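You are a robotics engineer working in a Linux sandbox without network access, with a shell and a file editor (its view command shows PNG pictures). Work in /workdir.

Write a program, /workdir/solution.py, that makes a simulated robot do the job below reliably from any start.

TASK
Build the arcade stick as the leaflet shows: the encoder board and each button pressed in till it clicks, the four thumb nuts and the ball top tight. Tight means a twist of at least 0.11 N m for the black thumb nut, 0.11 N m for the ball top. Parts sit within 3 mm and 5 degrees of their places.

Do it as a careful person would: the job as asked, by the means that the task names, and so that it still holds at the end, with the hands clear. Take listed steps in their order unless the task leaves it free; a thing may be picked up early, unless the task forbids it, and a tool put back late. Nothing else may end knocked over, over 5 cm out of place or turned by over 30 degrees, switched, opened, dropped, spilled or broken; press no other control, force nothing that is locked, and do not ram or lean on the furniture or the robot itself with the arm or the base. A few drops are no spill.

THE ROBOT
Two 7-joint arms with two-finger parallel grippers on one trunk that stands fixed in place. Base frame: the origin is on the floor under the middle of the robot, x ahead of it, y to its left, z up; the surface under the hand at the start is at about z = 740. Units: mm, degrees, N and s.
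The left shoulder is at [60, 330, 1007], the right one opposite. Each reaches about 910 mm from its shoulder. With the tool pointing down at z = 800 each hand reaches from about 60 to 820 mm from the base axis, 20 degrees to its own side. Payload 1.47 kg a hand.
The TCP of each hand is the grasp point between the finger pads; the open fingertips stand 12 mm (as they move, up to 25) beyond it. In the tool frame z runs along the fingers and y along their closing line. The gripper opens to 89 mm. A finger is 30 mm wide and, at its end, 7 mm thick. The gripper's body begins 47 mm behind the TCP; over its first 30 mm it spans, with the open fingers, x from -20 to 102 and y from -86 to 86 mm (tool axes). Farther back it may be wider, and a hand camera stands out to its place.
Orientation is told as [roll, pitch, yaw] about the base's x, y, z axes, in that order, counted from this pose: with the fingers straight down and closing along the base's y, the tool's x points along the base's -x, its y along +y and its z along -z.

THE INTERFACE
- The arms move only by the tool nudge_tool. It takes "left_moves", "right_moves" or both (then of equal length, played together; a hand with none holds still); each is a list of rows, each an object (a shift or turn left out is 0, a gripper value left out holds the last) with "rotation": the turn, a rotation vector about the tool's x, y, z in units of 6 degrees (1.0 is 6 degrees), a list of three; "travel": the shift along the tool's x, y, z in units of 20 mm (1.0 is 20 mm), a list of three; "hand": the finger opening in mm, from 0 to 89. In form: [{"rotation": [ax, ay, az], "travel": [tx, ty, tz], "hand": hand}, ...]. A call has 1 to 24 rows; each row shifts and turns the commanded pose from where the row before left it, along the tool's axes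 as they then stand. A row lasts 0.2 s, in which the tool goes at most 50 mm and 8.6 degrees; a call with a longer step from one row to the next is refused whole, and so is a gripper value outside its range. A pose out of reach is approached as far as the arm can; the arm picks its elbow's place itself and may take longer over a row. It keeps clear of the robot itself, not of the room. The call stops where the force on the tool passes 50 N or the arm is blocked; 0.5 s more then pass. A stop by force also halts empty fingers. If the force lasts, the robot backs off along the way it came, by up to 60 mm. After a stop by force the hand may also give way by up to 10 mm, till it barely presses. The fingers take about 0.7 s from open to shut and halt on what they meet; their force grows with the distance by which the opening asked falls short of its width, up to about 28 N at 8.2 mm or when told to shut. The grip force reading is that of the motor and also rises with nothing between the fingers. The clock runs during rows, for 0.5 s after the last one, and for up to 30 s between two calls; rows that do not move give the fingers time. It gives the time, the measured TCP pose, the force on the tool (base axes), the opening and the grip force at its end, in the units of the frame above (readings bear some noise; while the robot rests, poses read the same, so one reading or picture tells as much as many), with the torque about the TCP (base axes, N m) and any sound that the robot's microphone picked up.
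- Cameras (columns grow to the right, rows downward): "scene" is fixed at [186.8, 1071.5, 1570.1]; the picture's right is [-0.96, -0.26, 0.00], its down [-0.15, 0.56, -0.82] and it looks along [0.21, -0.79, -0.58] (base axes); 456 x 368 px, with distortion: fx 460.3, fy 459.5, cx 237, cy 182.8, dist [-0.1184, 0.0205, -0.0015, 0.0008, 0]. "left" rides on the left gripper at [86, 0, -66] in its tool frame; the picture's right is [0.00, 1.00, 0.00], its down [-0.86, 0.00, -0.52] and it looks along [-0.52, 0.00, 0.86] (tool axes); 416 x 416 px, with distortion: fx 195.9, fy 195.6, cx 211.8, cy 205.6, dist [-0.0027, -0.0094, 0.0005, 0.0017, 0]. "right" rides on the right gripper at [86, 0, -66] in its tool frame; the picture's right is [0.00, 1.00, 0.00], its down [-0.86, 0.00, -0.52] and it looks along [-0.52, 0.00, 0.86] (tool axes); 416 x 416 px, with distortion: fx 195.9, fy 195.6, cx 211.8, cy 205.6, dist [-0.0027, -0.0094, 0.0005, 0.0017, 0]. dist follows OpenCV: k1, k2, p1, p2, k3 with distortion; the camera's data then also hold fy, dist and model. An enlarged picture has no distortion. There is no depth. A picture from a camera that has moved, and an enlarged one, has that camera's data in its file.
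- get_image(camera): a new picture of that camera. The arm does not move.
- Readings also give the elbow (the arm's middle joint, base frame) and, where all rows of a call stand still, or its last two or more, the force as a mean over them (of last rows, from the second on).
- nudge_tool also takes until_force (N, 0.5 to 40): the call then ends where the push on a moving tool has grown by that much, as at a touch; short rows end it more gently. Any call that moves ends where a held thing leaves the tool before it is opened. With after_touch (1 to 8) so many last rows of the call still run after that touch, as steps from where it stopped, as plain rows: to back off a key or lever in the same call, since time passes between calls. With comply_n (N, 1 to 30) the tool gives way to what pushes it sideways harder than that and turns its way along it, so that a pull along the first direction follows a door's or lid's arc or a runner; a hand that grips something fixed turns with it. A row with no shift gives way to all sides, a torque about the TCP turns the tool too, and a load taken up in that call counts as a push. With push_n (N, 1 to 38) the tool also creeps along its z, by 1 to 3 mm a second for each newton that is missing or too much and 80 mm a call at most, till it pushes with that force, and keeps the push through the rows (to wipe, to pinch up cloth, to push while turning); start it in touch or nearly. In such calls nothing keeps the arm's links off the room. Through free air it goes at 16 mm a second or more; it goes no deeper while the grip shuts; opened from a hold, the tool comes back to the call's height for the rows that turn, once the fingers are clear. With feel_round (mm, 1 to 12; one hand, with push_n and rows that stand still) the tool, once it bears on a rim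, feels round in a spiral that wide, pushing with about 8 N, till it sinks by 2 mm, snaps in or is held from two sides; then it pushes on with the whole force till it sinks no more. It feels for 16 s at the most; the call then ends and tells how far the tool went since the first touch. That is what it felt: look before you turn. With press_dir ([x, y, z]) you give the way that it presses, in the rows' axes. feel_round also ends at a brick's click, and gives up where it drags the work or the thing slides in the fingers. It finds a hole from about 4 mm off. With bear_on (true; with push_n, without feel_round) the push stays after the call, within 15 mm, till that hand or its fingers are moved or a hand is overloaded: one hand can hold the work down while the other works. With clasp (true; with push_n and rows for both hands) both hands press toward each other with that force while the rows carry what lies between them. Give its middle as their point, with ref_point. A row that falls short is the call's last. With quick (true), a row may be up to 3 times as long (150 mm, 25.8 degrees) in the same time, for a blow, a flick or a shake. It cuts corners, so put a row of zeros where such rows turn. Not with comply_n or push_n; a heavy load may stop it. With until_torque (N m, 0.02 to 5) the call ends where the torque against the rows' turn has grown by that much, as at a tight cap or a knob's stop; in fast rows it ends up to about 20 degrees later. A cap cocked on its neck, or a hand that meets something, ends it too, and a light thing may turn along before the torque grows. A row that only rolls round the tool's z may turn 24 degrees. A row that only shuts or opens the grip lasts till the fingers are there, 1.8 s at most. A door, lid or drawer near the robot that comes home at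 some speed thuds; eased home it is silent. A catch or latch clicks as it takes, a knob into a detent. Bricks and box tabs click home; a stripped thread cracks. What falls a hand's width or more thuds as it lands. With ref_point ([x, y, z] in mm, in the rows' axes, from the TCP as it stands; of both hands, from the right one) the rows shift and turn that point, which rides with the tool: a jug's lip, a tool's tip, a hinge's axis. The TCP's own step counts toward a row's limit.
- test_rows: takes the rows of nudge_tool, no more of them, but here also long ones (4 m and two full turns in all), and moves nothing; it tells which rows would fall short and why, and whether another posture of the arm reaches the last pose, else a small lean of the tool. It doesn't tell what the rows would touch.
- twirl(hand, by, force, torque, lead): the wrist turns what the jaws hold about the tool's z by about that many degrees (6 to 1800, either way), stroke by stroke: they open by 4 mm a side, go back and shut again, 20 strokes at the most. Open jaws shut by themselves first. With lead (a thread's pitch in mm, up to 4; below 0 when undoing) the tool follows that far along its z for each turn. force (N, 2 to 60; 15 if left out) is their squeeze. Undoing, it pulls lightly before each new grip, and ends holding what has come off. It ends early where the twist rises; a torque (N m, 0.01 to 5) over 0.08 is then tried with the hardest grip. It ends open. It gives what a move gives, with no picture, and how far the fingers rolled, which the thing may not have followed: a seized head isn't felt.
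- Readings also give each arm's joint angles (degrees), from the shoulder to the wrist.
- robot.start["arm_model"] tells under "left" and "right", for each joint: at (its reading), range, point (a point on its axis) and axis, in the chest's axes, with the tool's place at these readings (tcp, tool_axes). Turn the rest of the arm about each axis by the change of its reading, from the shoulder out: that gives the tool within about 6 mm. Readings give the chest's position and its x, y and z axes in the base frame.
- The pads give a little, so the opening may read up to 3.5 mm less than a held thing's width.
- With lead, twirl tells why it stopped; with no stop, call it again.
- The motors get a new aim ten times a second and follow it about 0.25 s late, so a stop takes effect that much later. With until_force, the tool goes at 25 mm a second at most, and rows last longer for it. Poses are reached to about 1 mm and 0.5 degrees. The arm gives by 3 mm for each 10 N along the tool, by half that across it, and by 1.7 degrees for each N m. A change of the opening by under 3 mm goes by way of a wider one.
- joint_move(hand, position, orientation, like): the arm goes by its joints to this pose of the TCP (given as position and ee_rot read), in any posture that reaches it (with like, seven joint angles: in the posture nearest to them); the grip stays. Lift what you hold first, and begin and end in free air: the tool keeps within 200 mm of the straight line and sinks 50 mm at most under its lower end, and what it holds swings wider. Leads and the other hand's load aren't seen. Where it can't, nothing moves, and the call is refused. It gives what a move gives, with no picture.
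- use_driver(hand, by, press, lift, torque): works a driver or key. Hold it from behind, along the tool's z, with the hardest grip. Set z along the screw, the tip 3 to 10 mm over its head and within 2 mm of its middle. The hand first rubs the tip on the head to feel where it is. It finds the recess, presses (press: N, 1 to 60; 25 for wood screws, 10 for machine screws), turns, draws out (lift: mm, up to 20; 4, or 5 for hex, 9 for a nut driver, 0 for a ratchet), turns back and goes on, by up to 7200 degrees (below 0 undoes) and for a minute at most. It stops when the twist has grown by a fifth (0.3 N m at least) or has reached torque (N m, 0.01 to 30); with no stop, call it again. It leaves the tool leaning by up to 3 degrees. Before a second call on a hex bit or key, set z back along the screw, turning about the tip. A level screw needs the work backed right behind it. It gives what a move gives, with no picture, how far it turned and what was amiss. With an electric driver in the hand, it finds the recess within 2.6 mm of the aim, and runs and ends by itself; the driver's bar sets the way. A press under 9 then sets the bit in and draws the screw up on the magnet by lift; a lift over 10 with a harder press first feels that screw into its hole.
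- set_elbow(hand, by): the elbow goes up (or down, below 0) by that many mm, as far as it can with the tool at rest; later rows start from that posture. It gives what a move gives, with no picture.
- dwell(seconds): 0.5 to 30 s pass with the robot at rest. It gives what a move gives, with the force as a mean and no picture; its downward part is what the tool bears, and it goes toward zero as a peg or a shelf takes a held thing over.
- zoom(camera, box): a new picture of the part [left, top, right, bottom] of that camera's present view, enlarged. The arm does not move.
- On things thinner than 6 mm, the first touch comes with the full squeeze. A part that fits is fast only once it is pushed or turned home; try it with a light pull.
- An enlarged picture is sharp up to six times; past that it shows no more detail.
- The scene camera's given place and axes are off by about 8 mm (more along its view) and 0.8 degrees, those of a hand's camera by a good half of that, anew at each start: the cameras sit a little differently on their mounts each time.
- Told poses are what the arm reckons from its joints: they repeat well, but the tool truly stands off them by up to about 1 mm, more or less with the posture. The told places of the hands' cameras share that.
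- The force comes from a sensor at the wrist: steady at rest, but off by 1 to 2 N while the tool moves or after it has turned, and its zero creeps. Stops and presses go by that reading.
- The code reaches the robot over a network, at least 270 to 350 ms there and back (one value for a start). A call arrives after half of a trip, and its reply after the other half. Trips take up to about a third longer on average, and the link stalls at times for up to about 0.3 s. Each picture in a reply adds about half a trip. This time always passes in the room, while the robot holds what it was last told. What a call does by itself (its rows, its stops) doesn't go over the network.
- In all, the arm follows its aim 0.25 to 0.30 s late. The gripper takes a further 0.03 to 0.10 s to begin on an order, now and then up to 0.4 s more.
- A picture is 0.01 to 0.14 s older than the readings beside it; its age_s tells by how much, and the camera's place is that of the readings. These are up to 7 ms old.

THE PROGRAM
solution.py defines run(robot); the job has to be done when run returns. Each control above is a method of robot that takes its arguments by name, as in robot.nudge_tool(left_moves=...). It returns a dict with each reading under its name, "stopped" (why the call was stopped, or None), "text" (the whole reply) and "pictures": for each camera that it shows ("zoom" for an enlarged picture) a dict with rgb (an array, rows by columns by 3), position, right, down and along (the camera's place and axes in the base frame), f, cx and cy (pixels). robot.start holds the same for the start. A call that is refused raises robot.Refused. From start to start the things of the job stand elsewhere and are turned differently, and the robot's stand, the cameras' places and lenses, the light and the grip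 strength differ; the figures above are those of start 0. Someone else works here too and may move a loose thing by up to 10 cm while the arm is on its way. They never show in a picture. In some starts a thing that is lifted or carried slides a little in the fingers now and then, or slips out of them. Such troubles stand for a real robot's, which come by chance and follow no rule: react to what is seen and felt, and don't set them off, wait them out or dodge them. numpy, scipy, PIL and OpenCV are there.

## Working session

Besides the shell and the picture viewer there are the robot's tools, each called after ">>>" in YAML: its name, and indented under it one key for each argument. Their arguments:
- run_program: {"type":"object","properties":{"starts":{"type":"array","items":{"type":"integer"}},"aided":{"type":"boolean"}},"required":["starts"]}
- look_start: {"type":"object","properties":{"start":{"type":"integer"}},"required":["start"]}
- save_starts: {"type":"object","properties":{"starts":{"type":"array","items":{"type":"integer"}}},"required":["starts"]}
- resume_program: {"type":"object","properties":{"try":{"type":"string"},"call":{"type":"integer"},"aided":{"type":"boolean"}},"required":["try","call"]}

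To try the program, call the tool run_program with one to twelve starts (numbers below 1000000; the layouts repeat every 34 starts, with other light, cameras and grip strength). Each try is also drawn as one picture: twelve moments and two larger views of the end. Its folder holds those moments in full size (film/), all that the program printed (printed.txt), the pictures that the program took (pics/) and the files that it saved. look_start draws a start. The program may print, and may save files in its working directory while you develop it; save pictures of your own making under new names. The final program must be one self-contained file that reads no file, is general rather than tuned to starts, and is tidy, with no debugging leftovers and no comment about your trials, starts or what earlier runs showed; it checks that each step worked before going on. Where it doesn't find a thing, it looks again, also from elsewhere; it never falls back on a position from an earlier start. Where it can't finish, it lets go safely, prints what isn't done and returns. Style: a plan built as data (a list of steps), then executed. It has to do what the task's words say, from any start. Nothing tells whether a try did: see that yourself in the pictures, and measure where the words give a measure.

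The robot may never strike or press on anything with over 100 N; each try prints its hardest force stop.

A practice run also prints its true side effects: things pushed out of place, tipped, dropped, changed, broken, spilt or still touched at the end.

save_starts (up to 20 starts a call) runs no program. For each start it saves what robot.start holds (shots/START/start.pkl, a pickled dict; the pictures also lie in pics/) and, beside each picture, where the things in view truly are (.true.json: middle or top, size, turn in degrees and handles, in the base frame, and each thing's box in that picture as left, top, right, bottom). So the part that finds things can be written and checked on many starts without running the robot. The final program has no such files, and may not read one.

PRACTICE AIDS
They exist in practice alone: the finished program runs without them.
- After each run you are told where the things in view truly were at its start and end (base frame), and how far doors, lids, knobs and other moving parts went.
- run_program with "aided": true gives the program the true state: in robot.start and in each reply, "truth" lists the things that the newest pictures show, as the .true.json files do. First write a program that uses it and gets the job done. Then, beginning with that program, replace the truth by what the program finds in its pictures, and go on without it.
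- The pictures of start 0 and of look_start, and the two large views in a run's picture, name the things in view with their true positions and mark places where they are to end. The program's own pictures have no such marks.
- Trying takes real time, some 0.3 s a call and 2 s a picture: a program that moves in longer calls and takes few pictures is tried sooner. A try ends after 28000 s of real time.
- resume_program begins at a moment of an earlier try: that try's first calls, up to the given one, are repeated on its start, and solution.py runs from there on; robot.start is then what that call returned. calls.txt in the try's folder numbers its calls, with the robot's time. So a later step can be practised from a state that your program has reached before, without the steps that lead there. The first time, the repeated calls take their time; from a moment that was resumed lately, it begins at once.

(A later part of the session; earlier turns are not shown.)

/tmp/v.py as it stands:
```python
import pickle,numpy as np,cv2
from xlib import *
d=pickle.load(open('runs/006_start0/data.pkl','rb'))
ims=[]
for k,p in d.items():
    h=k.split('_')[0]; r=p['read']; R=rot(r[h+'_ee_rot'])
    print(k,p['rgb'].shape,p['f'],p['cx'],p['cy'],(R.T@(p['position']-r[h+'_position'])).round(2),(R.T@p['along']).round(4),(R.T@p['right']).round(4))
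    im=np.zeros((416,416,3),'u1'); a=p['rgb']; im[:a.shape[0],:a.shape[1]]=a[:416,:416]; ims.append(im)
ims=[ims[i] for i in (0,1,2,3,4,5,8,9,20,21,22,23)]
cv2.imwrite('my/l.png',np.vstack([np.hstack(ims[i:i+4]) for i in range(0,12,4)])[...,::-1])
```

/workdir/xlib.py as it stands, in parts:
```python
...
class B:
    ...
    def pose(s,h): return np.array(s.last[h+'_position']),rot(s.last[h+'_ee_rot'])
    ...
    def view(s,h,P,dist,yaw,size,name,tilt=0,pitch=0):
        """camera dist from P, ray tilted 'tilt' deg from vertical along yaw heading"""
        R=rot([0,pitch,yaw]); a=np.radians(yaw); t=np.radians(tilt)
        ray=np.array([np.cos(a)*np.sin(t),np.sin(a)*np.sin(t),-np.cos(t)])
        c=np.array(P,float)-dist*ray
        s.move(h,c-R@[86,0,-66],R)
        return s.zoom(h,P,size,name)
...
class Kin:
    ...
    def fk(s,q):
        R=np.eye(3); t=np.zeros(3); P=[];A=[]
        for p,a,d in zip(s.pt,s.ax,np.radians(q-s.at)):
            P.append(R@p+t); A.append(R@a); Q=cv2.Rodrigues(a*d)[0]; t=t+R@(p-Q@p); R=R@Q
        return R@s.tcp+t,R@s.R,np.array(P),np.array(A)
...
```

View /workdir/my/l.png

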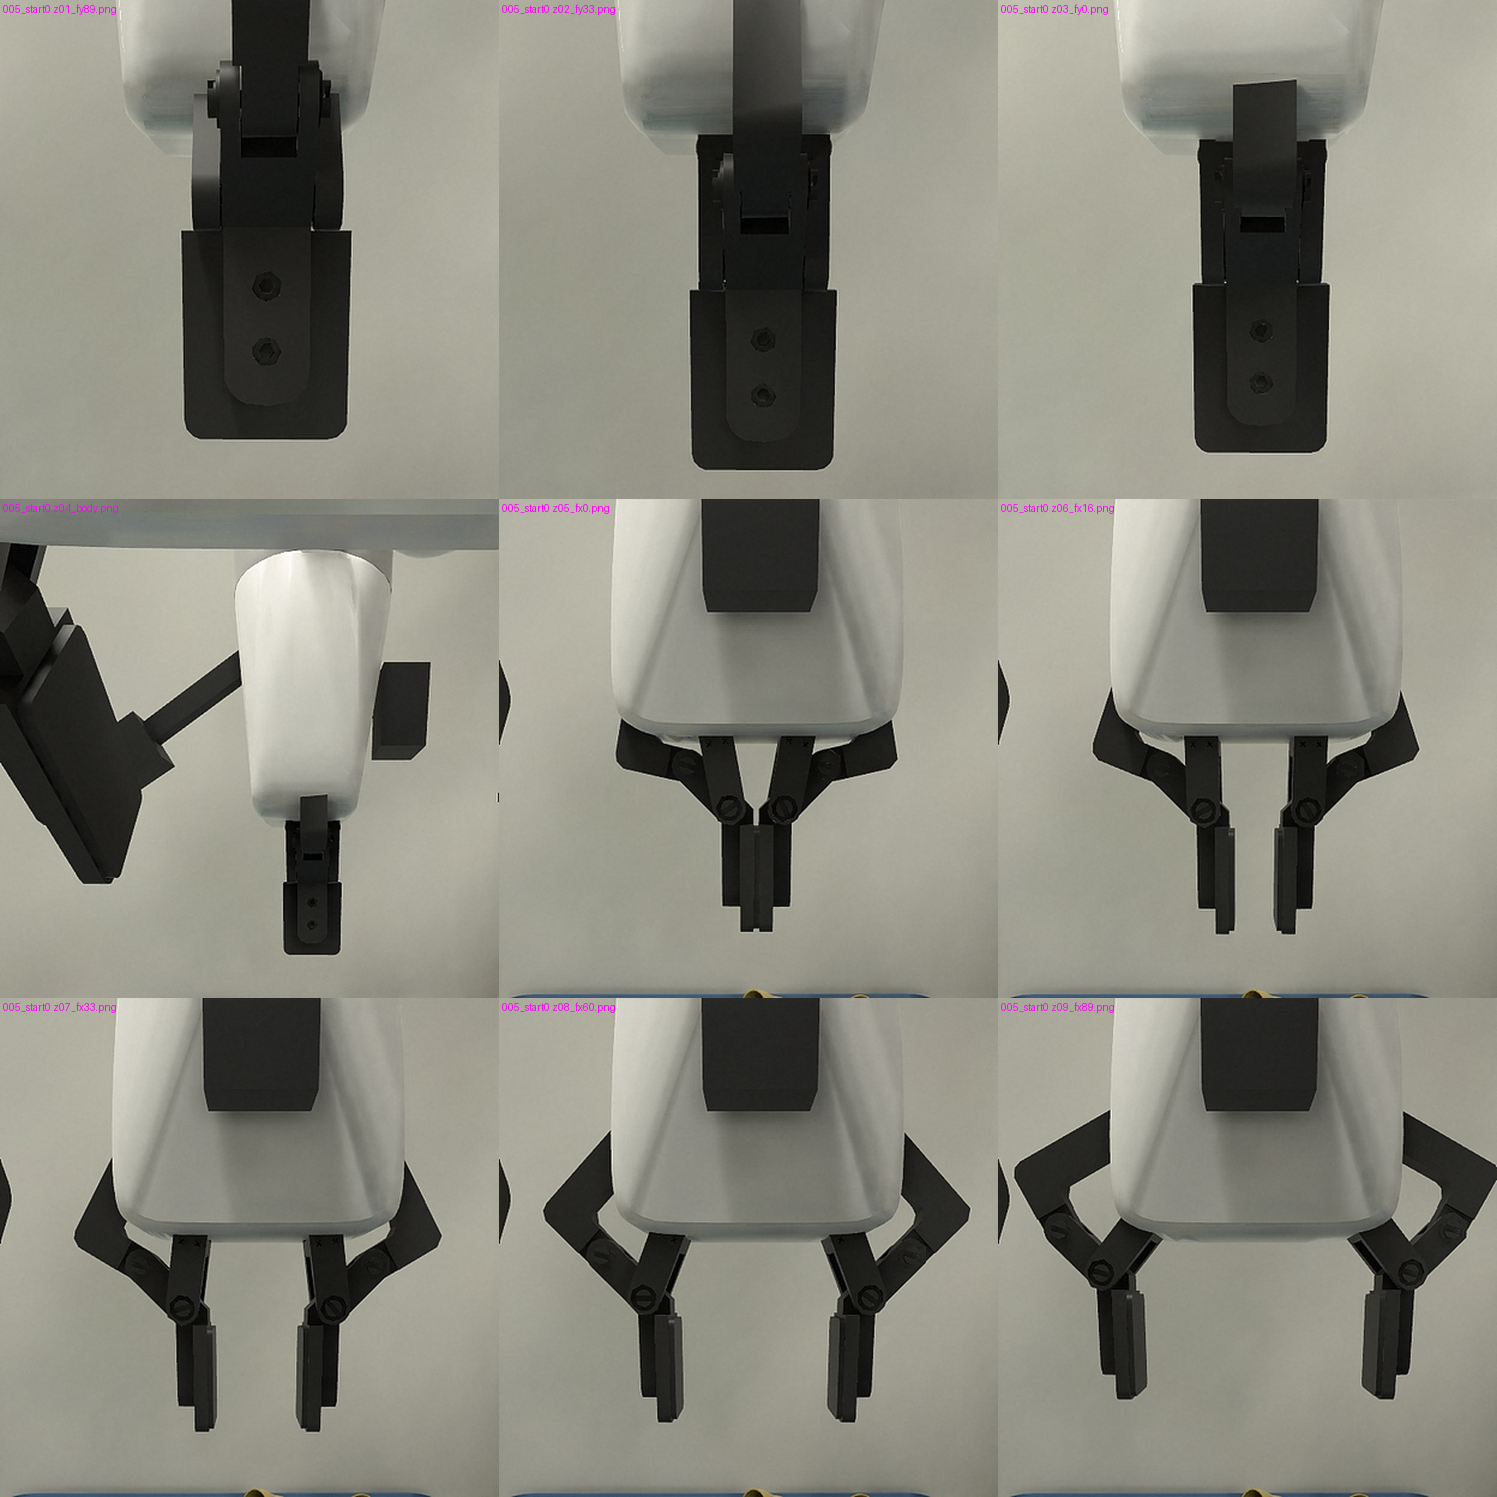

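```bash
cd /workdir; echo $PYTHONPATH; python3 - < /tmp/v.py | head -14
```

```text
left_over (416, 416, 3) 179.6 212.9 205.7 [ 86.24  -0.24 -66.12] [-0.5173  0.0017  0.8558] [-4.0e-04  1.0e+00 -2.4e-03]
left_cal0 (416, 416, 3) 285.9 209.1 307.5 [ 8.655e+01 -7.000e-02 -6.615e+01] [-0.517   0.0028  0.8561] [ 2.0e-04  1.0e+00 -3.1e-03]
left_fingers (416, 416, 3) 265.5 211.8 117.7 [ 8.679e+01 -8.000e-02 -6.630e+01] [-0.5168  0.0034  0.8561] [ 4.0e-04  1.0e+00 -3.7e-03]
left_cal1 (416, 416, 3) 325.8 208.9 333.3 [ 86.15  -0.72 -66.71] [-5.162e-01  4.000e-04  8.564e-01] [-3.e-04  1.e+00 -7.e-04]
left_cal2 (416, 416, 3) 310.8 207.0 256.8 [ 8.638e+01  4.000e-02 -6.604e+01] [-0.5191  0.0009  0.8548] [-8.0e-04  1.0e+00 -1.4e-03]
left_cal3 (416, 416, 3) 332.6 208.8 320.5 [ 86.56  -0.24 -65.73] [-0.5173 -0.0013  0.8558] [-0.0024  1.     -0.    ]
left_cal4 (416, 416, 3) 332.5 210.5 320.5 [ 8.610e+01  2.000e-02 -6.623e+01] [-5.168e-01 -5.000e-04  8.561e-01] [-0.e+00  1.e+00  5.e-04]
left_cal5 (416, 416, 3) 288.2 209.0 308.1 [ 86.54   0.62 -65.43] [-5.173e-01 -6.000e-04  8.558e-01] [-1.4000e-03  1.0001e+00 -1.0000e-04]
left_sur0 (416, 416, 3) 338.2 208.9 366.7 [ 8.645e+01  2.000e-02 -6.664e+01] [-5.164e-01 -6.000e-04  8.563e-01] [-0.0035  1.     -0.0012]
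left_sur1 (416, 416, 3) 338.2 208.9 366.7 [ 86.07  -0.2  -66.54] [-5.146e-01 -6.000e-04  8.574e-01] [-2.e-03  1.e+00 -6.e-04]
left_sur2 (416, 416, 3) 338.2 208.9 366.7 [ 86.48  -0.85 -66.26] [-0.517   0.0022  0.8561] [-4.0e-04  1.0e+00 -2.7e-03]
left_sur3 (416, 416, 3) 338.2 208.9 366.7 [ 86.65  -0.25 -65.26] [-5.186e-01 -8.000e-04  8.550e-01] [-1.7e-03  1.0e+00 -1.0e-04]
right_over (416, 416, 3) 179.6 212.9 205.7 [ 85.77  -1.12 -66.55] [-5.180e-01 -3.000e-04  8.554e-01] [-1.3e-03  1.0e+00 -5.0e-04]
right_cal0 (416, 416, 3) 287.0 211.4 307.0 [ 85.35  -1.23 -65.62] [-0.5178  0.      0.8555] [-1.4e-03  1.0e+00 -9.0e-04]
```

View /workdir/my/l.png

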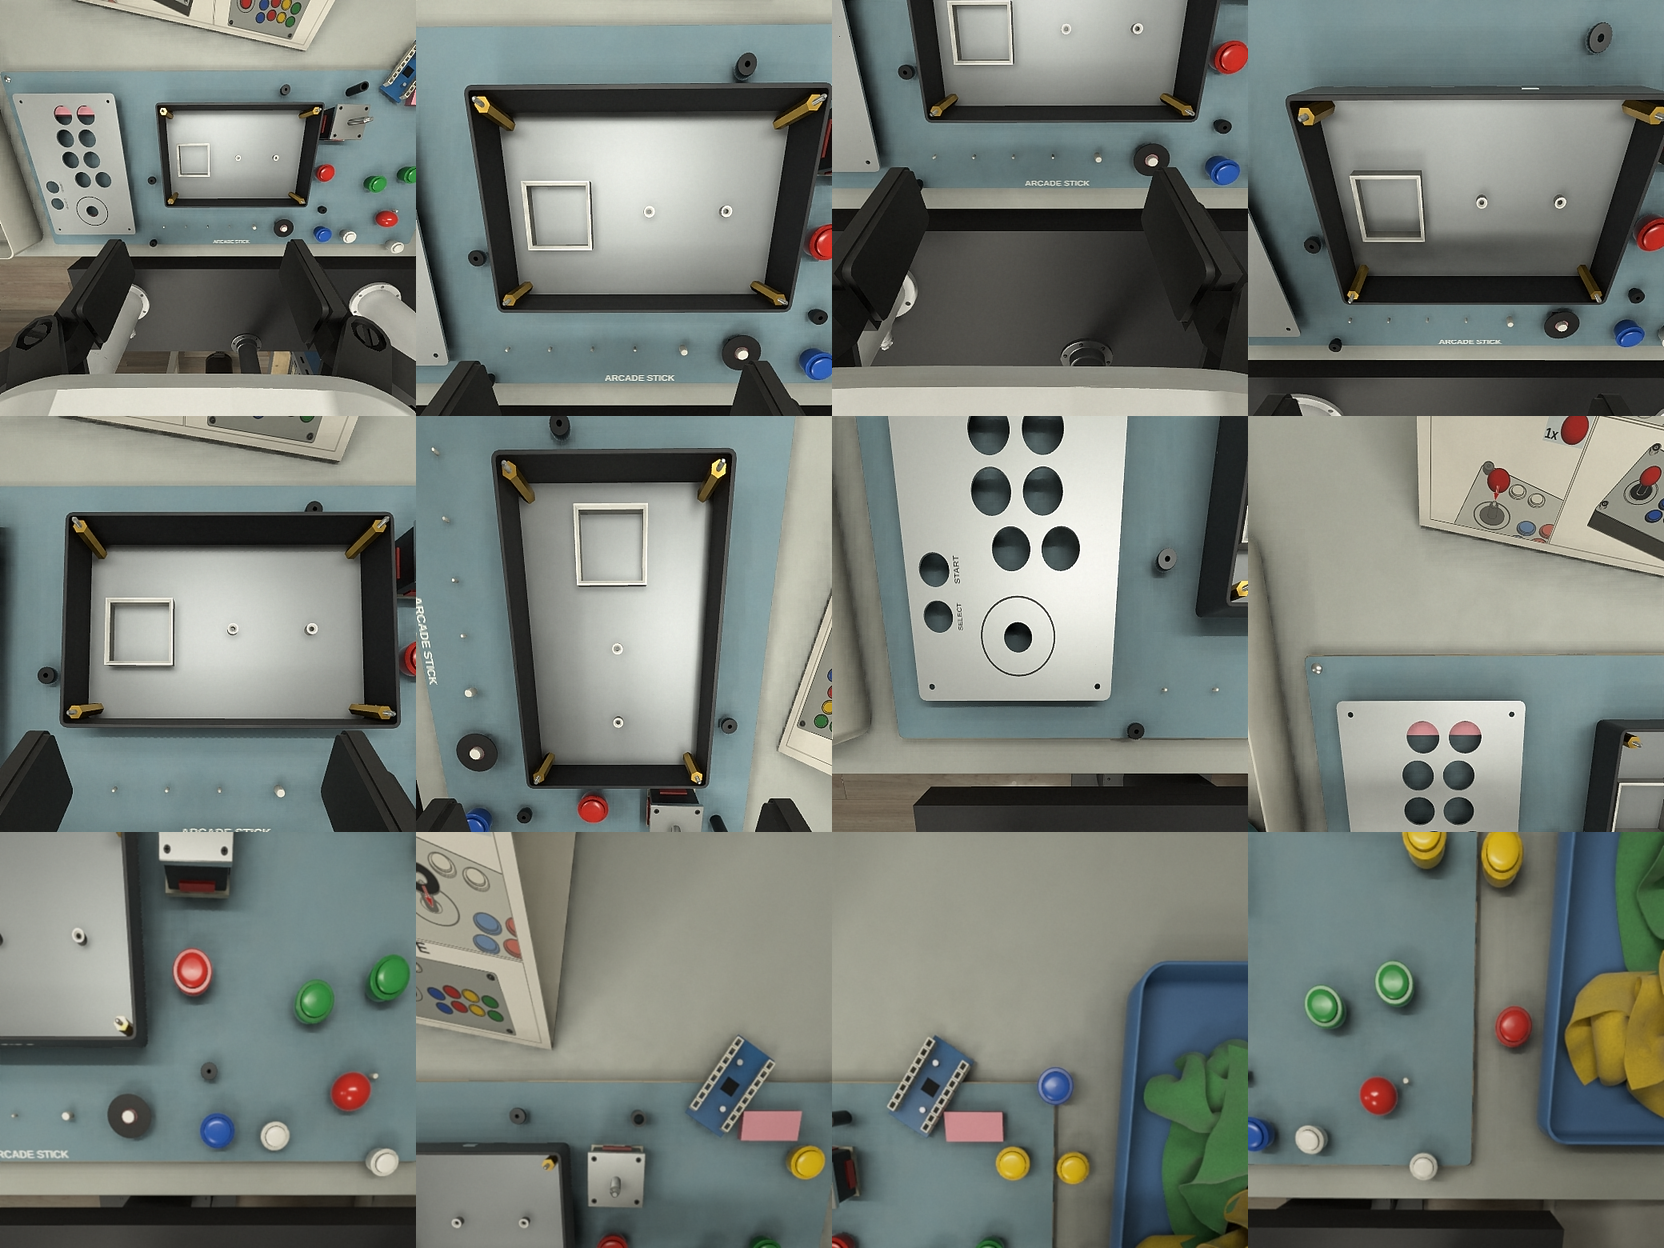

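```bash
cd /workdir; mkdir -p src; cat > src/00_head.py <<'E'
"""Builds the arcade stick kit with the two-armed robot."""
import itertools
from dataclasses import dataclass, field, replace

import cv2
import numpy as np
from scipy.optimize import least_squares
from scipy.spatial.transform import Rotation
E
cat > src/10_geom.py <<'E'

# ---------------------------------------------------------------- geometry

X, Y, Z = np.eye(3)
TOOL_DOWN = np.diag([-1.0, 1.0, -1.0])


def vec(*values):
    return np.array(values, float)


def norm(v):
    return np.linalg.norm(v, axis=-1)


def unit(v):
    return v / np.maximum(np.linalg.norm(v, axis=-1, keepdims=True), 1e-9)


def turn(rotvec):
    """Rotation matrix of a rotation vector in degrees."""
    return cv2.Rodrigues(np.radians(np.asarray(rotvec, float)))[0]


def turn_of(matrix):
    return Rotation.from_matrix(matrix).as_rotvec(degrees=True)


def angle(a, b):
    return np.degrees(np.arccos(np.clip(unit(a) @ unit(b), -1, 1)))


def swing(a, b):
    """The least rotation that takes the direction a to b."""
    axis = np.cross(a, b)
    if norm(axis) < 1e-6:
        axis = np.cross(a, Y if abs(unit(a)[1]) < 0.9 else X)
    return turn(unit(axis) * angle(a, b))


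def heading(v):
    return np.degrees(np.arctan2(v[1], v[0]))


def wrap(degrees, period=360):
    return (degrees + period / 2) % period - period / 2


def down(yaw, lean=0.0):
    """Tool axes with the fingers down; a lean above 0 lifts the camera's side."""
    return turn(Z * yaw) @ TOOL_DOWN @ turn(Y * lean)


@dataclass(eq=False)
class Pose:
    p: np.ndarray
    R: np.ndarray = field(default_factory=lambda: np.eye(3))

    def __call__(self, points):
        return np.asarray(points, float) @ self.R.T + self.p

    def __matmul__(self, other):
        return Pose(self(other.p), self.R @ other.R)

    def __add__(self, shift):
        return Pose(self.p + shift, self.R)

    @property
    def inv(self):
        return Pose(-self.R.T @ self.p, self.R.T)

    @property
    def axis(self):
        return self.R[:, 2]

    @property
    def yaw(self):
        return wrap(heading(self.R[:, 1]) - 90)

    def varied(self, change):
        """Shifted by change[:3] and turned about its own origin by change[3:]."""
        return Pose(self.p + change[:3], turn(change[3:]) @ self.R)

    def turned(self, rotation, pivot):
        return Pose(pivot + rotation @ (self.p - pivot), rotation @ self.R)


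def circle(x, y, z, radius, bright, count=40):
    """Edge samples (point, tangent, polarity); bright is 1 outside, -1 inside, 0 either."""
    a = np.arange(count) * 2 * np.pi / count
    c, s, one = np.cos(a), np.sin(a), np.ones(count)
    return np.column_stack([x + radius * c, y + radius * s, z * one, -s, c, 0 * one, bright * one])


def corners(half_x, half_y, z=0.0):
    return vec([half_x, half_y, z], [-half_x, half_y, z], [-half_x, -half_y, z], [half_x, -half_y, z])


def rectangle(x, y, z, half_x, half_y, bright, pitch=3.0, trim=2.0):
    """Edge samples of a level rectangle, as for a circle, without its corners."""
    ends = corners(half_x, half_y) + [x, y, z]
    return np.array([[*(a + unit(b - a) * s), *unit(b - a), bright]
                     for a, b in zip(ends, np.roll(ends, -1, 0))
                     for s in np.linspace(trim, norm(b - a) - trim, max(2, int(norm(b - a) / pitch)))])


def placed(edges, pose):
    return np.column_stack([pose(edges[:, :3]), edges[:, 3:6] @ pose.R.T, edges[:, 6:]])
E
cat > src/20_view.py <<'E'


# ---------------------------------------------------------------- pictures

CAMERA = Pose(vec(86, 0, -66), vec([0, -0.8559, -0.5171], [1, 0, 0], [0, -0.5171, 0.8559]))


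def sample(image, uv):
    """Image values at pixel places of any shape (..., 2)."""
    flat = uv.reshape(-1, uv.shape[-2], 2).astype(np.float32)
    out = cv2.remap(image, flat, None, cv2.INTER_LINEAR, borderMode=cv2.BORDER_REPLICATE)
    return out.reshape(uv.shape[:-1] + image.shape[2:])


class View:
    """An undistorted picture with its camera's pose."""

    def __init__(self, picture, tool, opening, mount):
        self.rgb = cv2.GaussianBlur(np.asarray(picture["rgb"], np.float32), (0, 0), 0.7)
        self.gray = self.rgb.mean(axis=2)
        self.size = vec(*self.gray.shape[::-1])
        self.told_f, self.centre = picture["f"], vec(picture["cx"], picture["cy"])
        self.tool, self.opening = tool, opening
        self.set_mount(mount)

    def set_mount(self, mount):
        self.pose = self.tool @ CAMERA.varied(mount[:6])
        self.f = self.told_f * (1 + mount[6] / 100)

    def project(self, points):
        local = (points - self.pose.p) @ self.pose.R
        return local[..., :2] / np.maximum(local[..., 2:], 1.0) * self.f + self.centre

    def ray(self, uv):
        xy = (np.asarray(uv, float) - self.centre) / self.f
        return unit(np.concatenate([xy, np.ones_like(xy[..., :1])], -1) @ self.pose.R.T)

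    def on_level(self, uv, z):
        ray = self.ray(uv)
        return self.pose.p + ray * (z - self.pose.p[2]) / ray[..., 2:]

    def scale(self, point):
        """Pixels to a mm at that point."""
        return self.f / max((point - self.pose.p) @ self.pose.axis, 1.0)

    def inside(self, uv, margin=2):
        return ((uv > margin) & (uv < self.size - 1 - margin)).all(-1)


def match_edges(view, edges, reach, image=None, least=2.0):
    """Seeks each edge sample within reach pixels: its place, its normal, and if it is seen."""
    uv = view.project(edges[:, :3])
    along = unit(view.project(edges[:, :3] + 0.1 * edges[:, 3:6]) - uv)
    normal = np.column_stack([-along[:, 1], along[:, 0]])
    steps = np.arange(-round(reach * 2) - 2, round(reach * 2) + 3) / 2
    profile = sample(view.gray if image is None else image, uv[:, None] + normal[:, None] * steps[:, None])
    slope = profile[:, 2:] - profile[:, :-2]
    slope = np.where(edges[:, 6:7] == 0, np.abs(slope), slope * edges[:, 6:7])
    before, here, after, steps = slope[:, :-2], slope[:, 1:-1], slope[:, 2:], steps[2:-2]
    merit = np.where((here >= before) & (here > after), here, 0) * (1 - 0.5 * (steps / (reach + 0.5)) ** 2)
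    rows, best = np.arange(len(uv)), merit.argmax(1)
    a, b, c = before[rows, best], here[rows, best], after[rows, best]
    offset = steps[best] + np.clip(0.25 * (c - a) / np.maximum(2 * b - a - c, 1e-6), -0.5, 0.5)
    return uv + normal * offset[:, None], normal, (merit[rows, best] > least) & view.inside(uv)
E
cat > dev.py <<'E'
import glob,pickle,sys
for _f in sorted(glob.glob('/workdir/src/[0-9]*.py')): exec(compile(open(_f).read(),_f,'exec'))
def rot(e): return Rotation.from_euler('xyz',e,degrees=True).as_matrix()@TOOL_DOWN
def campose(p):
    u,_,vt=np.linalg.svd(np.array([p['right'],p['down'],p['along']]).T); return Pose(np.array(p['position']),u@vt)
def grid(ims,nc,out,w=None):
    if w: ims=[cv2.resize(np.ascontiguousarray(i),(w,int(w*i.shape[0]/i.shape[1])),interpolation=cv2.INTER_AREA) for i in ims]
    ims=[np.clip(i,0,255).astype('u1') for i in ims]; ims=[np.dstack([i]*3) if i.ndim==2 else i for i in ims]
    ims=ims+[ims[0]*0]*(-len(ims)%nc)
    cv2.imwrite(out,np.vstack([np.hstack(ims[i:i+nc]) for i in range(0,len(ims),nc)])[...,::-1])
def draw(view,pts,k=2,col=(255,0,255),im=None):
    if im is None: im=cv2.resize(np.clip(view.rgb,0,255).astype('u1'),None,fx=k,fy=k,interpolation=cv2.INTER_CUBIC)
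    for u,v in view.project(np.asarray(pts)[:,:3]):
        if abs(u)<2e3 and abs(v)<2e3: cv2.circle(im,(int(((u+.5)*k-.5)*16),int(((v+.5)*k-.5)*16)),14,col,-1,cv2.LINE_AA,4)
    return im
np.set_printoptions(precision=2,suppress=True,linewidth=170)
E
cat > /tmp/c.py <<'E'
from dev import *
from xlib import Kin
d=pickle.load(open('runs/006_start0/data.pkl','rb')); st=pickle.load(open('shots/0/start.pkl','rb'))
def model(g,view,pose):
    rim=rectangle(0,0,0,g[0],g[1],1,4,12); fl=rectangle(0,0,-g[4],g[2],g[3],-1,4,25)
    e=np.vstack([rim,fl]); return e
for h in('left','right'):
  for mode in('cam','tcp','fk'):
    vs=[]
    for k in [f'{h}_cal{i}' for i in range(6)]+[h+'_over']:
        p=d[k]; r=p['read']
        tool={'cam':lambda:campose(p)@CAMERA.inv,'tcp':lambda:Pose(np.array(r[h+'_position']),rot(r[h+'_ee_rot'])),'fk':lambda:Pose(*Kin(st['arm_model'][h],np.array(st['chest position'])).fk(np.array(r[h+'_joint angles']))[:2])}[mode]()
        vs.append(View(p,tool,89,np.zeros(7)))
    x=np.r_[np.zeros(7),438,75,801,0,0,0,85.1,130.1,82.1,127.1,47]
    def E(x): 
        e=model([85,130,82,127,47],None,None); fl=e[:,2]<-1
        e[:,0]*=np.where(fl,x[15]/82,x[13]/85); e[:,1]*=np.where(fl,x[16]/127,x[14]/130); e[:,2]*=x[17]/47
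        return placed(e,Pose(x[7:10],turn(x[10:13])))
    for reach in (14,8,4,2,2):
        M=[]; e=E(x)
        for v in vs:
            v.set_mount(x[:7]); q,n,ok=match_edges(v,e,reach,least=6)
            out=np.cross(e[:,3:6],Z); ok&=((v.pose.p-e[:,:3])*out).sum(1)<-5
            M.append((q,n,ok))
        def res(x,sp=False):
            e=E(x); R=[]
            for v,(q,n,ok) in zip(vs,M):
                v.set_mount(x[:7]); R.append(((v.project(e[:,:3])-q)*n).sum(1)[ok])
            if sp: return R
            return np.concatenate(R+[(x[13:]-[85,130,82,127,47])*(3 if reach>5 else 0)])
        x=least_squares(res,x,loss='cauchy',f_scale=reach/5).x
    print(h,mode,x,[round(float(np.median(np.abs(r))),2) for r in res(x,True)])
E
python3 /tmp/c.py
```

```text
left cam [ -6.38   4.35   5.71   0.12  -0.44   0.32  -0.25 431.87  55.81 803.17  -0.1    1.45  -0.24  83.58 129.93  79.06 126.91  48.4 ] [0.31, 0.1, 0.4, 0.25, 0.29, 0.3, 0.36]
left tcp [ -3.39   3.51  -0.29   0.14  -0.69  -0.3   -0.55 432.33  55.51 808.56  -0.19   1.69   0.46  84.12 130.66  81.37 130.46  55.89] [0.41, 0.24, 0.48, 0.24, 0.32, 0.41, 0.37]
left fk [ -3.6    3.42   2.37  -0.09  -0.64   0.36   0.17 432.2   55.37 809.02  -0.06   1.6   -0.19  82.63 128.65  79.87 128.1   54.75] [0.47, 0.3, 0.37, 0.27, 0.23, 0.32, 0.34]
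right cam [  5.39  -3.48 -12.56  -0.18   0.05   0.22  -0.7  433.62  66.34 808.91   0.04   3.16  -0.32  85.55 139.39  82.53 143.04  59.02] [0.28, 0.28, 0.23, 0.25, 0.29, 0.18, 0.51]
right tcp [  4.41  -3.49  -8.7   -0.26   0.08   0.67  -0.96 432.44  69.79 811.12   0.07   1.88  -0.68  82.1  140.13  80.37 143.97  57.79] [0.17, 0.25, 0.43, 0.24, 0.24, 0.3, 0.39]
right fk [  3.13  -3.42  -7.24  -0.09   0.23   0.08  -0.64 432.37  69.71 811.41   0.11   1.86  -0.06  81.29 138.43  79.72 142.7   58.01] [0.18, 0.34, 0.29, 0.26, 0.25, 0.37, 0.39]
```

```bash
cd /workdir; sed -i 's/438,75,801/434,55,804/; s/(14,8,4,2,2)/(14,10,8,6,4,4,2,2)/; s/(x\[13:\]-\[85,130,82,127,47\])\*(3 if reach>5 else 0)/(x[10:]-[0,0,0,85,130,82,127,48])*(10 if reach>7 else 0)/' /tmp/c.py; cat >> /tmp/c.py <<'E'
    if mode=='cam' and h=='left': grid([draw(v,E(x)) for v in (vs[0],vs[4])],2,'my/l.png')
E
python3 /tmp/c.py
```

```text
left cam [ -5.72   4.3    3.38   0.12  -0.46   0.32  -0.22 432.    55.74 807.16  -0.15   1.6   -0.26  83.04 129.27  79.9  128.32  53.55] [0.29, 0.44, 0.36, 0.25, 0.26, 0.29, 0.35]
left tcp [ -3.38   3.52  -0.31   0.14  -0.69  -0.3   -0.56 432.34  55.49 808.54  -0.18   1.69   0.46  84.13 130.68  81.39 130.48  55.9 ] [0.41, 0.26, 0.48, 0.24, 0.32, 0.4, 0.37]
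left fk [ -3.59   3.4    2.44  -0.1   -0.64   0.37   0.21 432.2   55.38 809.05  -0.05   1.59  -0.2   82.57 128.58  79.81 128.    54.68] [0.47, 0.32, 0.35, 0.26, 0.23, 0.31, 0.34]
right cam [  4.85  -3.79  -7.09  -0.16  -0.07  -0.06  -0.54 431.05  56.13 802.54  -0.05   1.35   0.02  84.05 130.87  79.49 127.53  47.25] [0.24, 0.18, 0.23, 0.23, 0.28, 0.21, 0.48]
right tcp [  4.02  -4.19  -4.26  -0.33  -0.02   0.43  -0.75 432.12  55.83 803.19  -0.08   1.68  -0.4   83.03 128.83  78.59 126.17  47.24] [0.34, 0.26, 0.3, 0.3, 0.22, 0.27, 0.4]
right fk [  2.65  -4.21  -2.67  -0.22   0.11   0.    -0.61 432.17  55.97 803.64  -0.02   1.72   0.04  82.25 127.46  77.97 125.26  47.7 ] [0.26, 0.29, 0.29, 0.32, 0.24, 0.37, 0.37]
```

View /workdir/my/l.png

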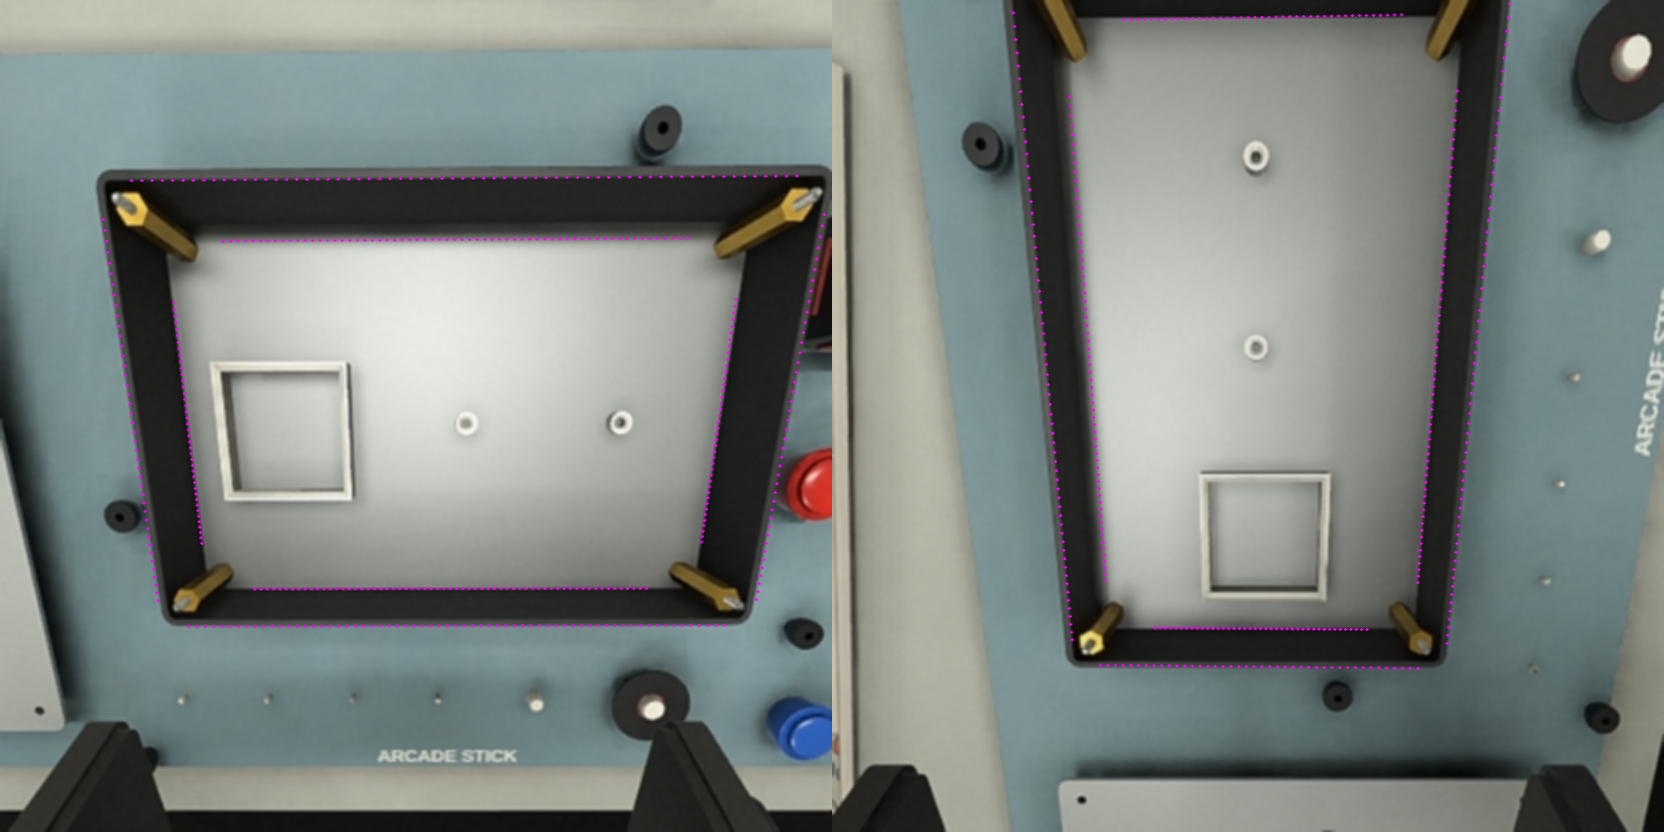

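```bash
cd /workdir; cat > /tmp/c2.py <<'E'
from dev import *
from xlib import Kin
d=pickle.load(open('runs/006_start0/data.pkl','rb')); st=pickle.load(open('shots/0/start.pkl','rb'))
def E(g):
    e=np.vstack([rectangle(0,0,0,85,130,1,4,12),rectangle(0,0,-47,82,127,-1,4,25)]); fl=e[:,2]<-1
    e[:,0]*=np.where(fl,g[1]/82,g[0]/85); e[:,1]*=np.where(fl,g[2]/127,1); e[:,2]*=g[3]/47
    return e
for h in('left','right'):
  for k in [f'{h}_cal{i}' for i in (0,2,3,4,5)]+[h+'_over']:
    p=d[k]; v=View(p,campose(p)@CAMERA.inv,89,np.r_[(-5,4,3,0,-.4,.3,0) if h=='left' else (4,-4,-5,-.2,0,0,0)])
    x=np.r_[433,55,803,0,0,0,85,81,126,48.]
    for reach in (12,8,6,4,3,2):
        P=lambda x:placed(E(x[6:]),Pose(x[:3],turn(x[3:6])))
        e=P(x); q,n,ok=match_edges(v,e,reach,least=12)
        ok&=((v.pose.p-e[:,:3])*np.cross(e[:,3:6],Z)).sum(1)<-5
        f=lambda x:np.r_[((v.project(P(x)[:,:3])-q)*n).sum(1)[ok],(x[6:]-[85,81,126,48])*[1,1,1,1]*(5 if reach>7 else .1)]
        r=least_squares(f,x,loss='soft_l1',f_scale=reach/5); x=r.x
    print(k,x,ok.mean().round(2),np.median(abs(r.fun)).round(2))
E
python3 /tmp/c2.py
```

```text
left_cal0 [432.94  56.03 804.95  -0.36   1.96  -0.26  83.97  77.73 125.65  44.85] 0.97 0.14
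left_cal2 [434.12  55.51 806.64  -0.61  -0.01  -0.48  83.68  84.76 136.79  71.69] 0.89 0.27
left_cal3 [431.47  57.39 803.03   0.07   0.07  -0.26  84.32  72.48 116.37  18.51] 0.99 0.11
left_cal4 [431.57  51.89 814.56  -0.09   1.36  -0.25  80.96  89.06 143.45 100.49] 0.87 0.13
left_cal5 [431.97  56.8  803.21   0.06  -0.07  -0.22  86.04  77.83 120.93  32.7 ] 0.97 0.1
left_over [431.74  55.51 802.48  -0.29  -1.33  -0.09  84.06  83.14 129.02  51.1 ] 1.0 0.19
right_cal0 [430.95  56.82 800.14   0.01   2.11  -0.03  83.77  76.29 123.19  38.08] 0.97 0.2
right_cal2 [430.04  56.06 801.65   0.04   0.07  -0.12  88.5   78.48 126.63  47.69] 0.9 0.05
right_cal3 [430.54  58.24 796.22   0.    -0.06  -0.09  84.84  70.65 113.78   7.74] 0.89 0.06
right_cal4 [430.96  56.24 800.73  -0.11   1.39  -0.04  83.64  78.41 125.51  43.76] 0.95 0.21
right_cal5 [432.49  56.12 800.99  -0.     0.25  -0.05  84.99  81.29 126.33  47.  ] 0.89 0.08
right_over [431.02  56.64 796.63  -0.69  -0.03   0.18  84.25  84.23 130.56  53.85] 0.98 0.16
```

```bash
cd /workdir; sed -i 's/match_edges(v,e,reach,least=6)/match_edges(v,e,reach,v.rgb@np.float32([-2.5,1.5,1.5]),least=6)/; s/\[0,0,0,85,130,82,127,48\]/[0,0,0,85,130,81,126,47]/' /tmp/c.py; python3 /tmp/c.py
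```

```text
left cam [ -5.9    4.26   6.86   0.11  -0.53   0.32   0.02 434.07  55.94 800.95  -0.08   2.69  -0.23  85.35 129.73  79.71 126.71  47.37] [0.4, 0.2, 0.35, 0.28, 0.34, 0.29, 0.34]
left tcp [ -4.41   3.55   4.98   0.08  -0.74  -0.06  -0.6  434.36  55.63 801.26  -0.06   2.7    0.19  86.45 131.57  80.89 128.55  48.48] [0.27, 0.11, 0.34, 0.33, 0.37, 0.34, 0.35]
left fk [ -4.69   4.1    6.21   0.    -0.67   0.45  -0.16 434.25  55.55 801.06  -0.     2.71  -0.27  85.78 130.46  80.26 127.41  48.05] [0.23, 0.22, 0.29, 0.3, 0.28, 0.32, 0.33]
right cam [  4.59  -4.2   -6.01  -0.25  -0.09  -0.08  -0.72 433.35  56.   801.19  -0.05   2.71   0.01  85.86 131.03  80.65 128.31  48.33] [0.22, 0.26, 0.35, 0.22, 0.38, 0.22, 0.33]
right tcp [  3.95  -5.03  -1.75  -0.47  -0.14   0.3   -0.89 434.37  55.59 801.7   -0.04   3.    -0.34  84.47 128.94  79.07 126.06  47.13] [0.31, 0.26, 0.24, 0.34, 0.29, 0.29, 0.37]
right fk [  2.98  -5.29  -0.06  -0.39  -0.03  -0.19  -0.32 434.43  55.81 801.85   0.03   3.18   0.15  83.43 127.28  77.84 124.26  46.37] [0.5, 0.3, 0.23, 0.33, 0.32, 0.41, 0.34]
```

```bash
cd /workdir; sed -i 's/match_edges(v,e,reach,least=12)/match_edges(v,e,reach,v.rgb@np.float32([-2.5,1.5,1.5]),least=6)/' /tmp/c2.py; python3 /tmp/c2.py
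```

```text
left_cal0 [435.22  55.65 804.56  -0.54   3.11  -0.33  85.76  83.58 135.03  65.88] 0.98 0.21
left_cal2 [429.41  55.17 806.33   0.02  -0.06  -0.32  88.53  78.09 126.1   47.04] 0.92 0.1
left_cal3 [434.64  56.26 804.56  -0.08   3.34  -0.26  85.44  80.78 129.4   54.31] 0.97 0.24
left_cal4 [433.27  48.19 824.08  -0.06   1.63  -0.26  79.62 101.09 162.79 160.16] 0.87 0.16
left_cal5 [432.22  55.63 805.83   0.12   0.39  -0.24  85.01  81.26 126.24  47.37] 0.92 0.09
left_over [434.05  55.29 804.59   0.25   0.11  -0.18  85.26  81.34 126.57  45.82] 0.98 0.12
right_cal0 [433.62  55.92 800.37  -0.09   4.09  -0.08  85.34  81.01 130.61  56.27] 0.96 0.23
right_cal2 [430.08  56.06 801.53   0.03   0.09  -0.13  88.52  78.54 126.69  47.7 ] 0.92 0.06
right_cal3 [433.86  52.78 810.19   0.07   2.79  -0.1   82.39  95.09 153.26 128.74] 0.9 0.2
right_cal4 [433.23  56.11 801.02  -0.39   2.84  -0.04  85.21  81.73 130.38  57.71] 0.95 0.29
right_cal5 [432.48  56.06 800.96   0.     0.21  -0.06  84.95  81.54 126.7   47.76] 0.92 0.09
right_over [432.42  56.54 798.85  -0.05   0.55  -0.02  85.06  82.39 127.91  47.69] 0.97 0.1
```

View /workdir/my/l.png

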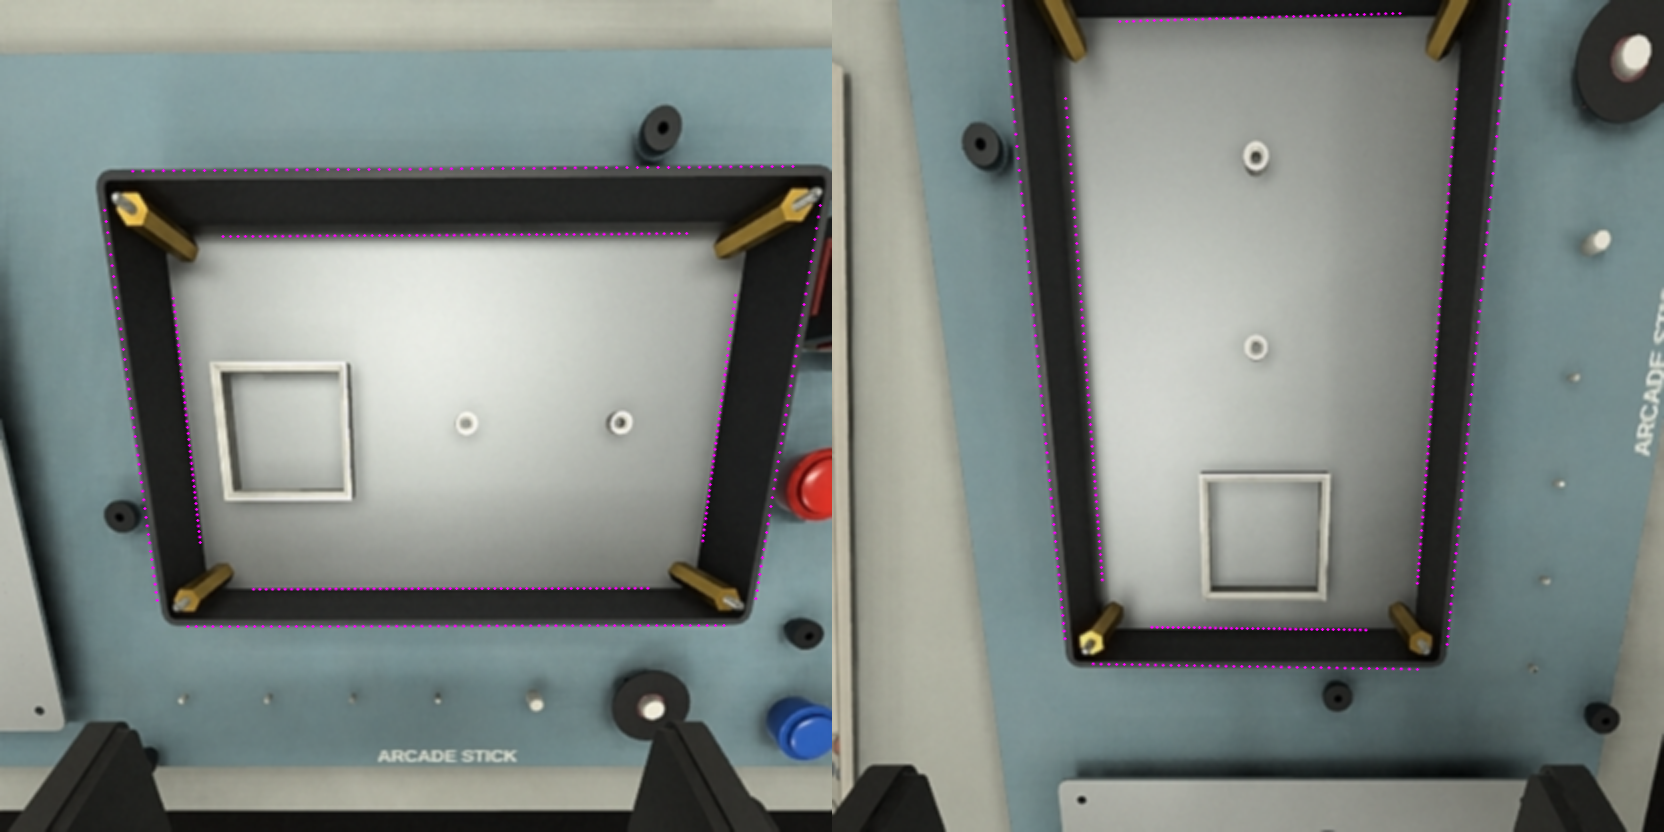

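```bash
cd /workdir; cat > /tmp/c.py <<'E'
from dev import *
from xlib import Kin
d=pickle.load(open('runs/006_start0/data.pkl','rb')); st=pickle.load(open('shots/0/start.pkl','rb'))
RIM=rectangle(0,0,0,85,130,1,3,12)
for h in('left','right'):
  for mode in('cam','tcp','fk'):
    vs=[]
    for k in [f'{h}_cal{i}' for i in range(6)]+[h+'_over']:
        p=d[k]; r=p['read']
        tool={'cam':lambda:campose(p)@CAMERA.inv,'tcp':lambda:Pose(np.array(r[h+'_position']),rot(r[h+'_ee_rot'])),'fk':lambda:Pose(*Kin(st['arm_model'][h],np.array(st['chest position'])).fk(np.array(r[h+'_joint angles']))[:2])}[mode]()
        vs.append(View(p,tool,89,np.zeros(7)))
    x=np.r_[np.zeros(7),434,55,804,0,0,0]
    E=lambda x:placed(RIM,Pose(x[7:10],turn(x[10:13])))
    for reach in (14,8,4,2,2):
        M=[]; e=E(x)
        for v in vs:
            v.set_mount(x[:7]); q,n,ok=match_edges(v,e,reach,v.rgb@np.float32([-2.5,1.5,1.5]) if reach>2 else None,least=6)
            out=np.cross(e[:,3:6],Z); ok&=((v.pose.p-e[:,:3])*out).sum(1)<-5
            M.append((q,n,ok))
        def res(x,sp=False):
            e=E(x); R=[]
            for v,(q,n,ok) in zip(vs,M):
                v.set_mount(x[:7]); R.append(((v.project(e[:,:3])-q)*n).sum(1)[ok])
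            if sp: return R
            return np.concatenate(R)
        x=least_squares(res,x,loss='cauchy',f_scale=reach/3).x
    print(h,mode,x,[round(float(np.median(np.abs(r))),2) for r in res(x,True)])
E
python3 /tmp/c.py
```

```text
left cam [ -6.18   4.39   4.52   0.09  -0.4    0.52  -0.1  432.82  55.51 804.68   0.02  -0.02  -0.46] [0.11, 0.11, 0.1, 0.08, 0.1, 0.08, 0.43]
left tcp [ -3.18   3.62   2.74   0.09  -0.74  -0.06   0.44 433.09  55.17 805.94   0.05  -0.14   0.17] [0.35, 0.13, 0.17, 0.32, 0.22, 0.29, 0.47]
left fk [ -4.12   3.7    4.17  -0.12  -0.66   0.69   0.02 432.87  55.12 805.26   0.11  -0.14  -0.57] [0.36, 0.31, 0.18, 0.24, 0.1, 0.13, 0.39]
right cam [  6.45  -3.38  -9.72  -0.14  -0.14   0.14   0.48 432.21  56.   805.38   0.05   0.07  -0.21] [0.14, 0.14, 0.04, 0.16, 0.11, 0.13, 0.54]
right tcp [  3.75  -3.76  -6.15  -0.31   0.05   0.6   -1.17 433.02  55.24 804.76   0.11   0.08  -0.6 ] [0.3, 0.37, 0.09, 0.39, 0.19, 0.13, 0.63]
right fk [  1.83  -3.45  -4.03  -0.06   0.18  -0.11  -1.86 433.19  55.15 803.86   0.21   0.21   0.17] [0.36, 0.71, 0.18, 0.39, 0.15, 0.26, 0.78]
```

```bash
cd /workdir; cat > /tmp/d.py <<'E'
from dev import *
d=pickle.load(open('runs/006_start0/data.pkl','rb'))
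for k,p in d.items():
    h=k.split('_')[0]; r=p['read']; a=campose(p)@CAMERA.inv; b=Pose(np.array(r[h+'_position']),rot(r[h+'_ee_rot']))
    print(k,b.p.round(),a.p-b.p,turn_of(a.R@b.R.T))
E
python3 /tmp/d.py
```

```text
left_over [ 392.  100. 1036.] [0.19 0.12 0.18] [-0.12  0.01 -0.05]
left_cal0 [369.  75. 966.] [ 0.52 -0.15  0.25] [-0.18 -0.01 -0.03]
left_fingers [369.  75. 966.] [ 0.74 -0.21  0.44] [-0.21 -0.02 -0.02]
left_cal1 [ 452.   75. 1019.] [0.33 0.7  0.57] [-0.04 -0.06 -0.01]
left_cal2 [345.  76. 946.] [ 0.05 -0.08  0.33] [-0.04  0.13 -0.08]
left_cal3 [ 438.    6. 1006.] [-0.44  0.59 -0.12] [-0.01  0.03 -0.14]
left_cal4 [ 438.  144. 1006.] [ 0.02 -0.08  0.22] [-0.02 -0.03  0.  ]
left_cal5 [506.  86. 967.] [-0.72  0.39 -0.42] [-0.01 -0.01 -0.08]
left_sur0 [ 239.  325. 1006.] [0.37 0.19 0.67] [-0.03 -0.05 -0.21]
left_sur1 [ 499.  325. 1006.] [0.2  0.34 0.34] [-0.01 -0.17 -0.12]
left_sur2 [ 499.   75. 1006.] [0.43 0.7  0.35] [-0.15 -0.01 -0.05]
left_sur3 [ 239.   75. 1007.] [ 0.65  0.39 -0.45] [ 0.02  0.1  -0.09]
right_over [ 392.   99. 1036.] [-0.42  1.21  0.56] [-0.01  0.06 -0.08]
right_cal0 [370.  74. 967.] [-0.6   1.29 -0.46] [-0.03  0.05 -0.09]
right_fingers [370.  74. 967.] [-0.61  1.38 -0.45] [-0.03  0.05 -0.08]
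right_cal1 [ 452.   75. 1020.] [0.04 0.34 0.56] [-0.11 -0.   -0.11]
right_cal2 [346.  75. 947.] [-0.33  1.41  0.29] [-0.03 -0.03 -0.13]
right_cal3 [ 439.  144. 1007.] [-0.81  1.31  0.3 ] [-0.06 -0.01  0.02]
right_cal4 [ 439.    6. 1006.] [-1.3   1.48  1.1 ] [-0.05 -0.01 -0.13]
right_cal5 [506.  63. 967.] [-1.01  1.01  0.11] [-0.05  0.04 -0.11]
right_sur0 [ 240. -135. 1006.] [-0.64  1.41  0.44] [-0.12 -0.01 -0.09]
right_sur1 [ 499. -134. 1007.] [-0.28  1.05  0.38] [-0.09  0.02 -0.1 ]
right_sur2 [ 500. -344. 1006.] [-0.23  1.21  1.01] [-0.   -0.05 -0.06]
right_sur3 [ 244. -344. 1007.] [-0.65  1.14  0.35] [-0.03  0.    0.02]
```

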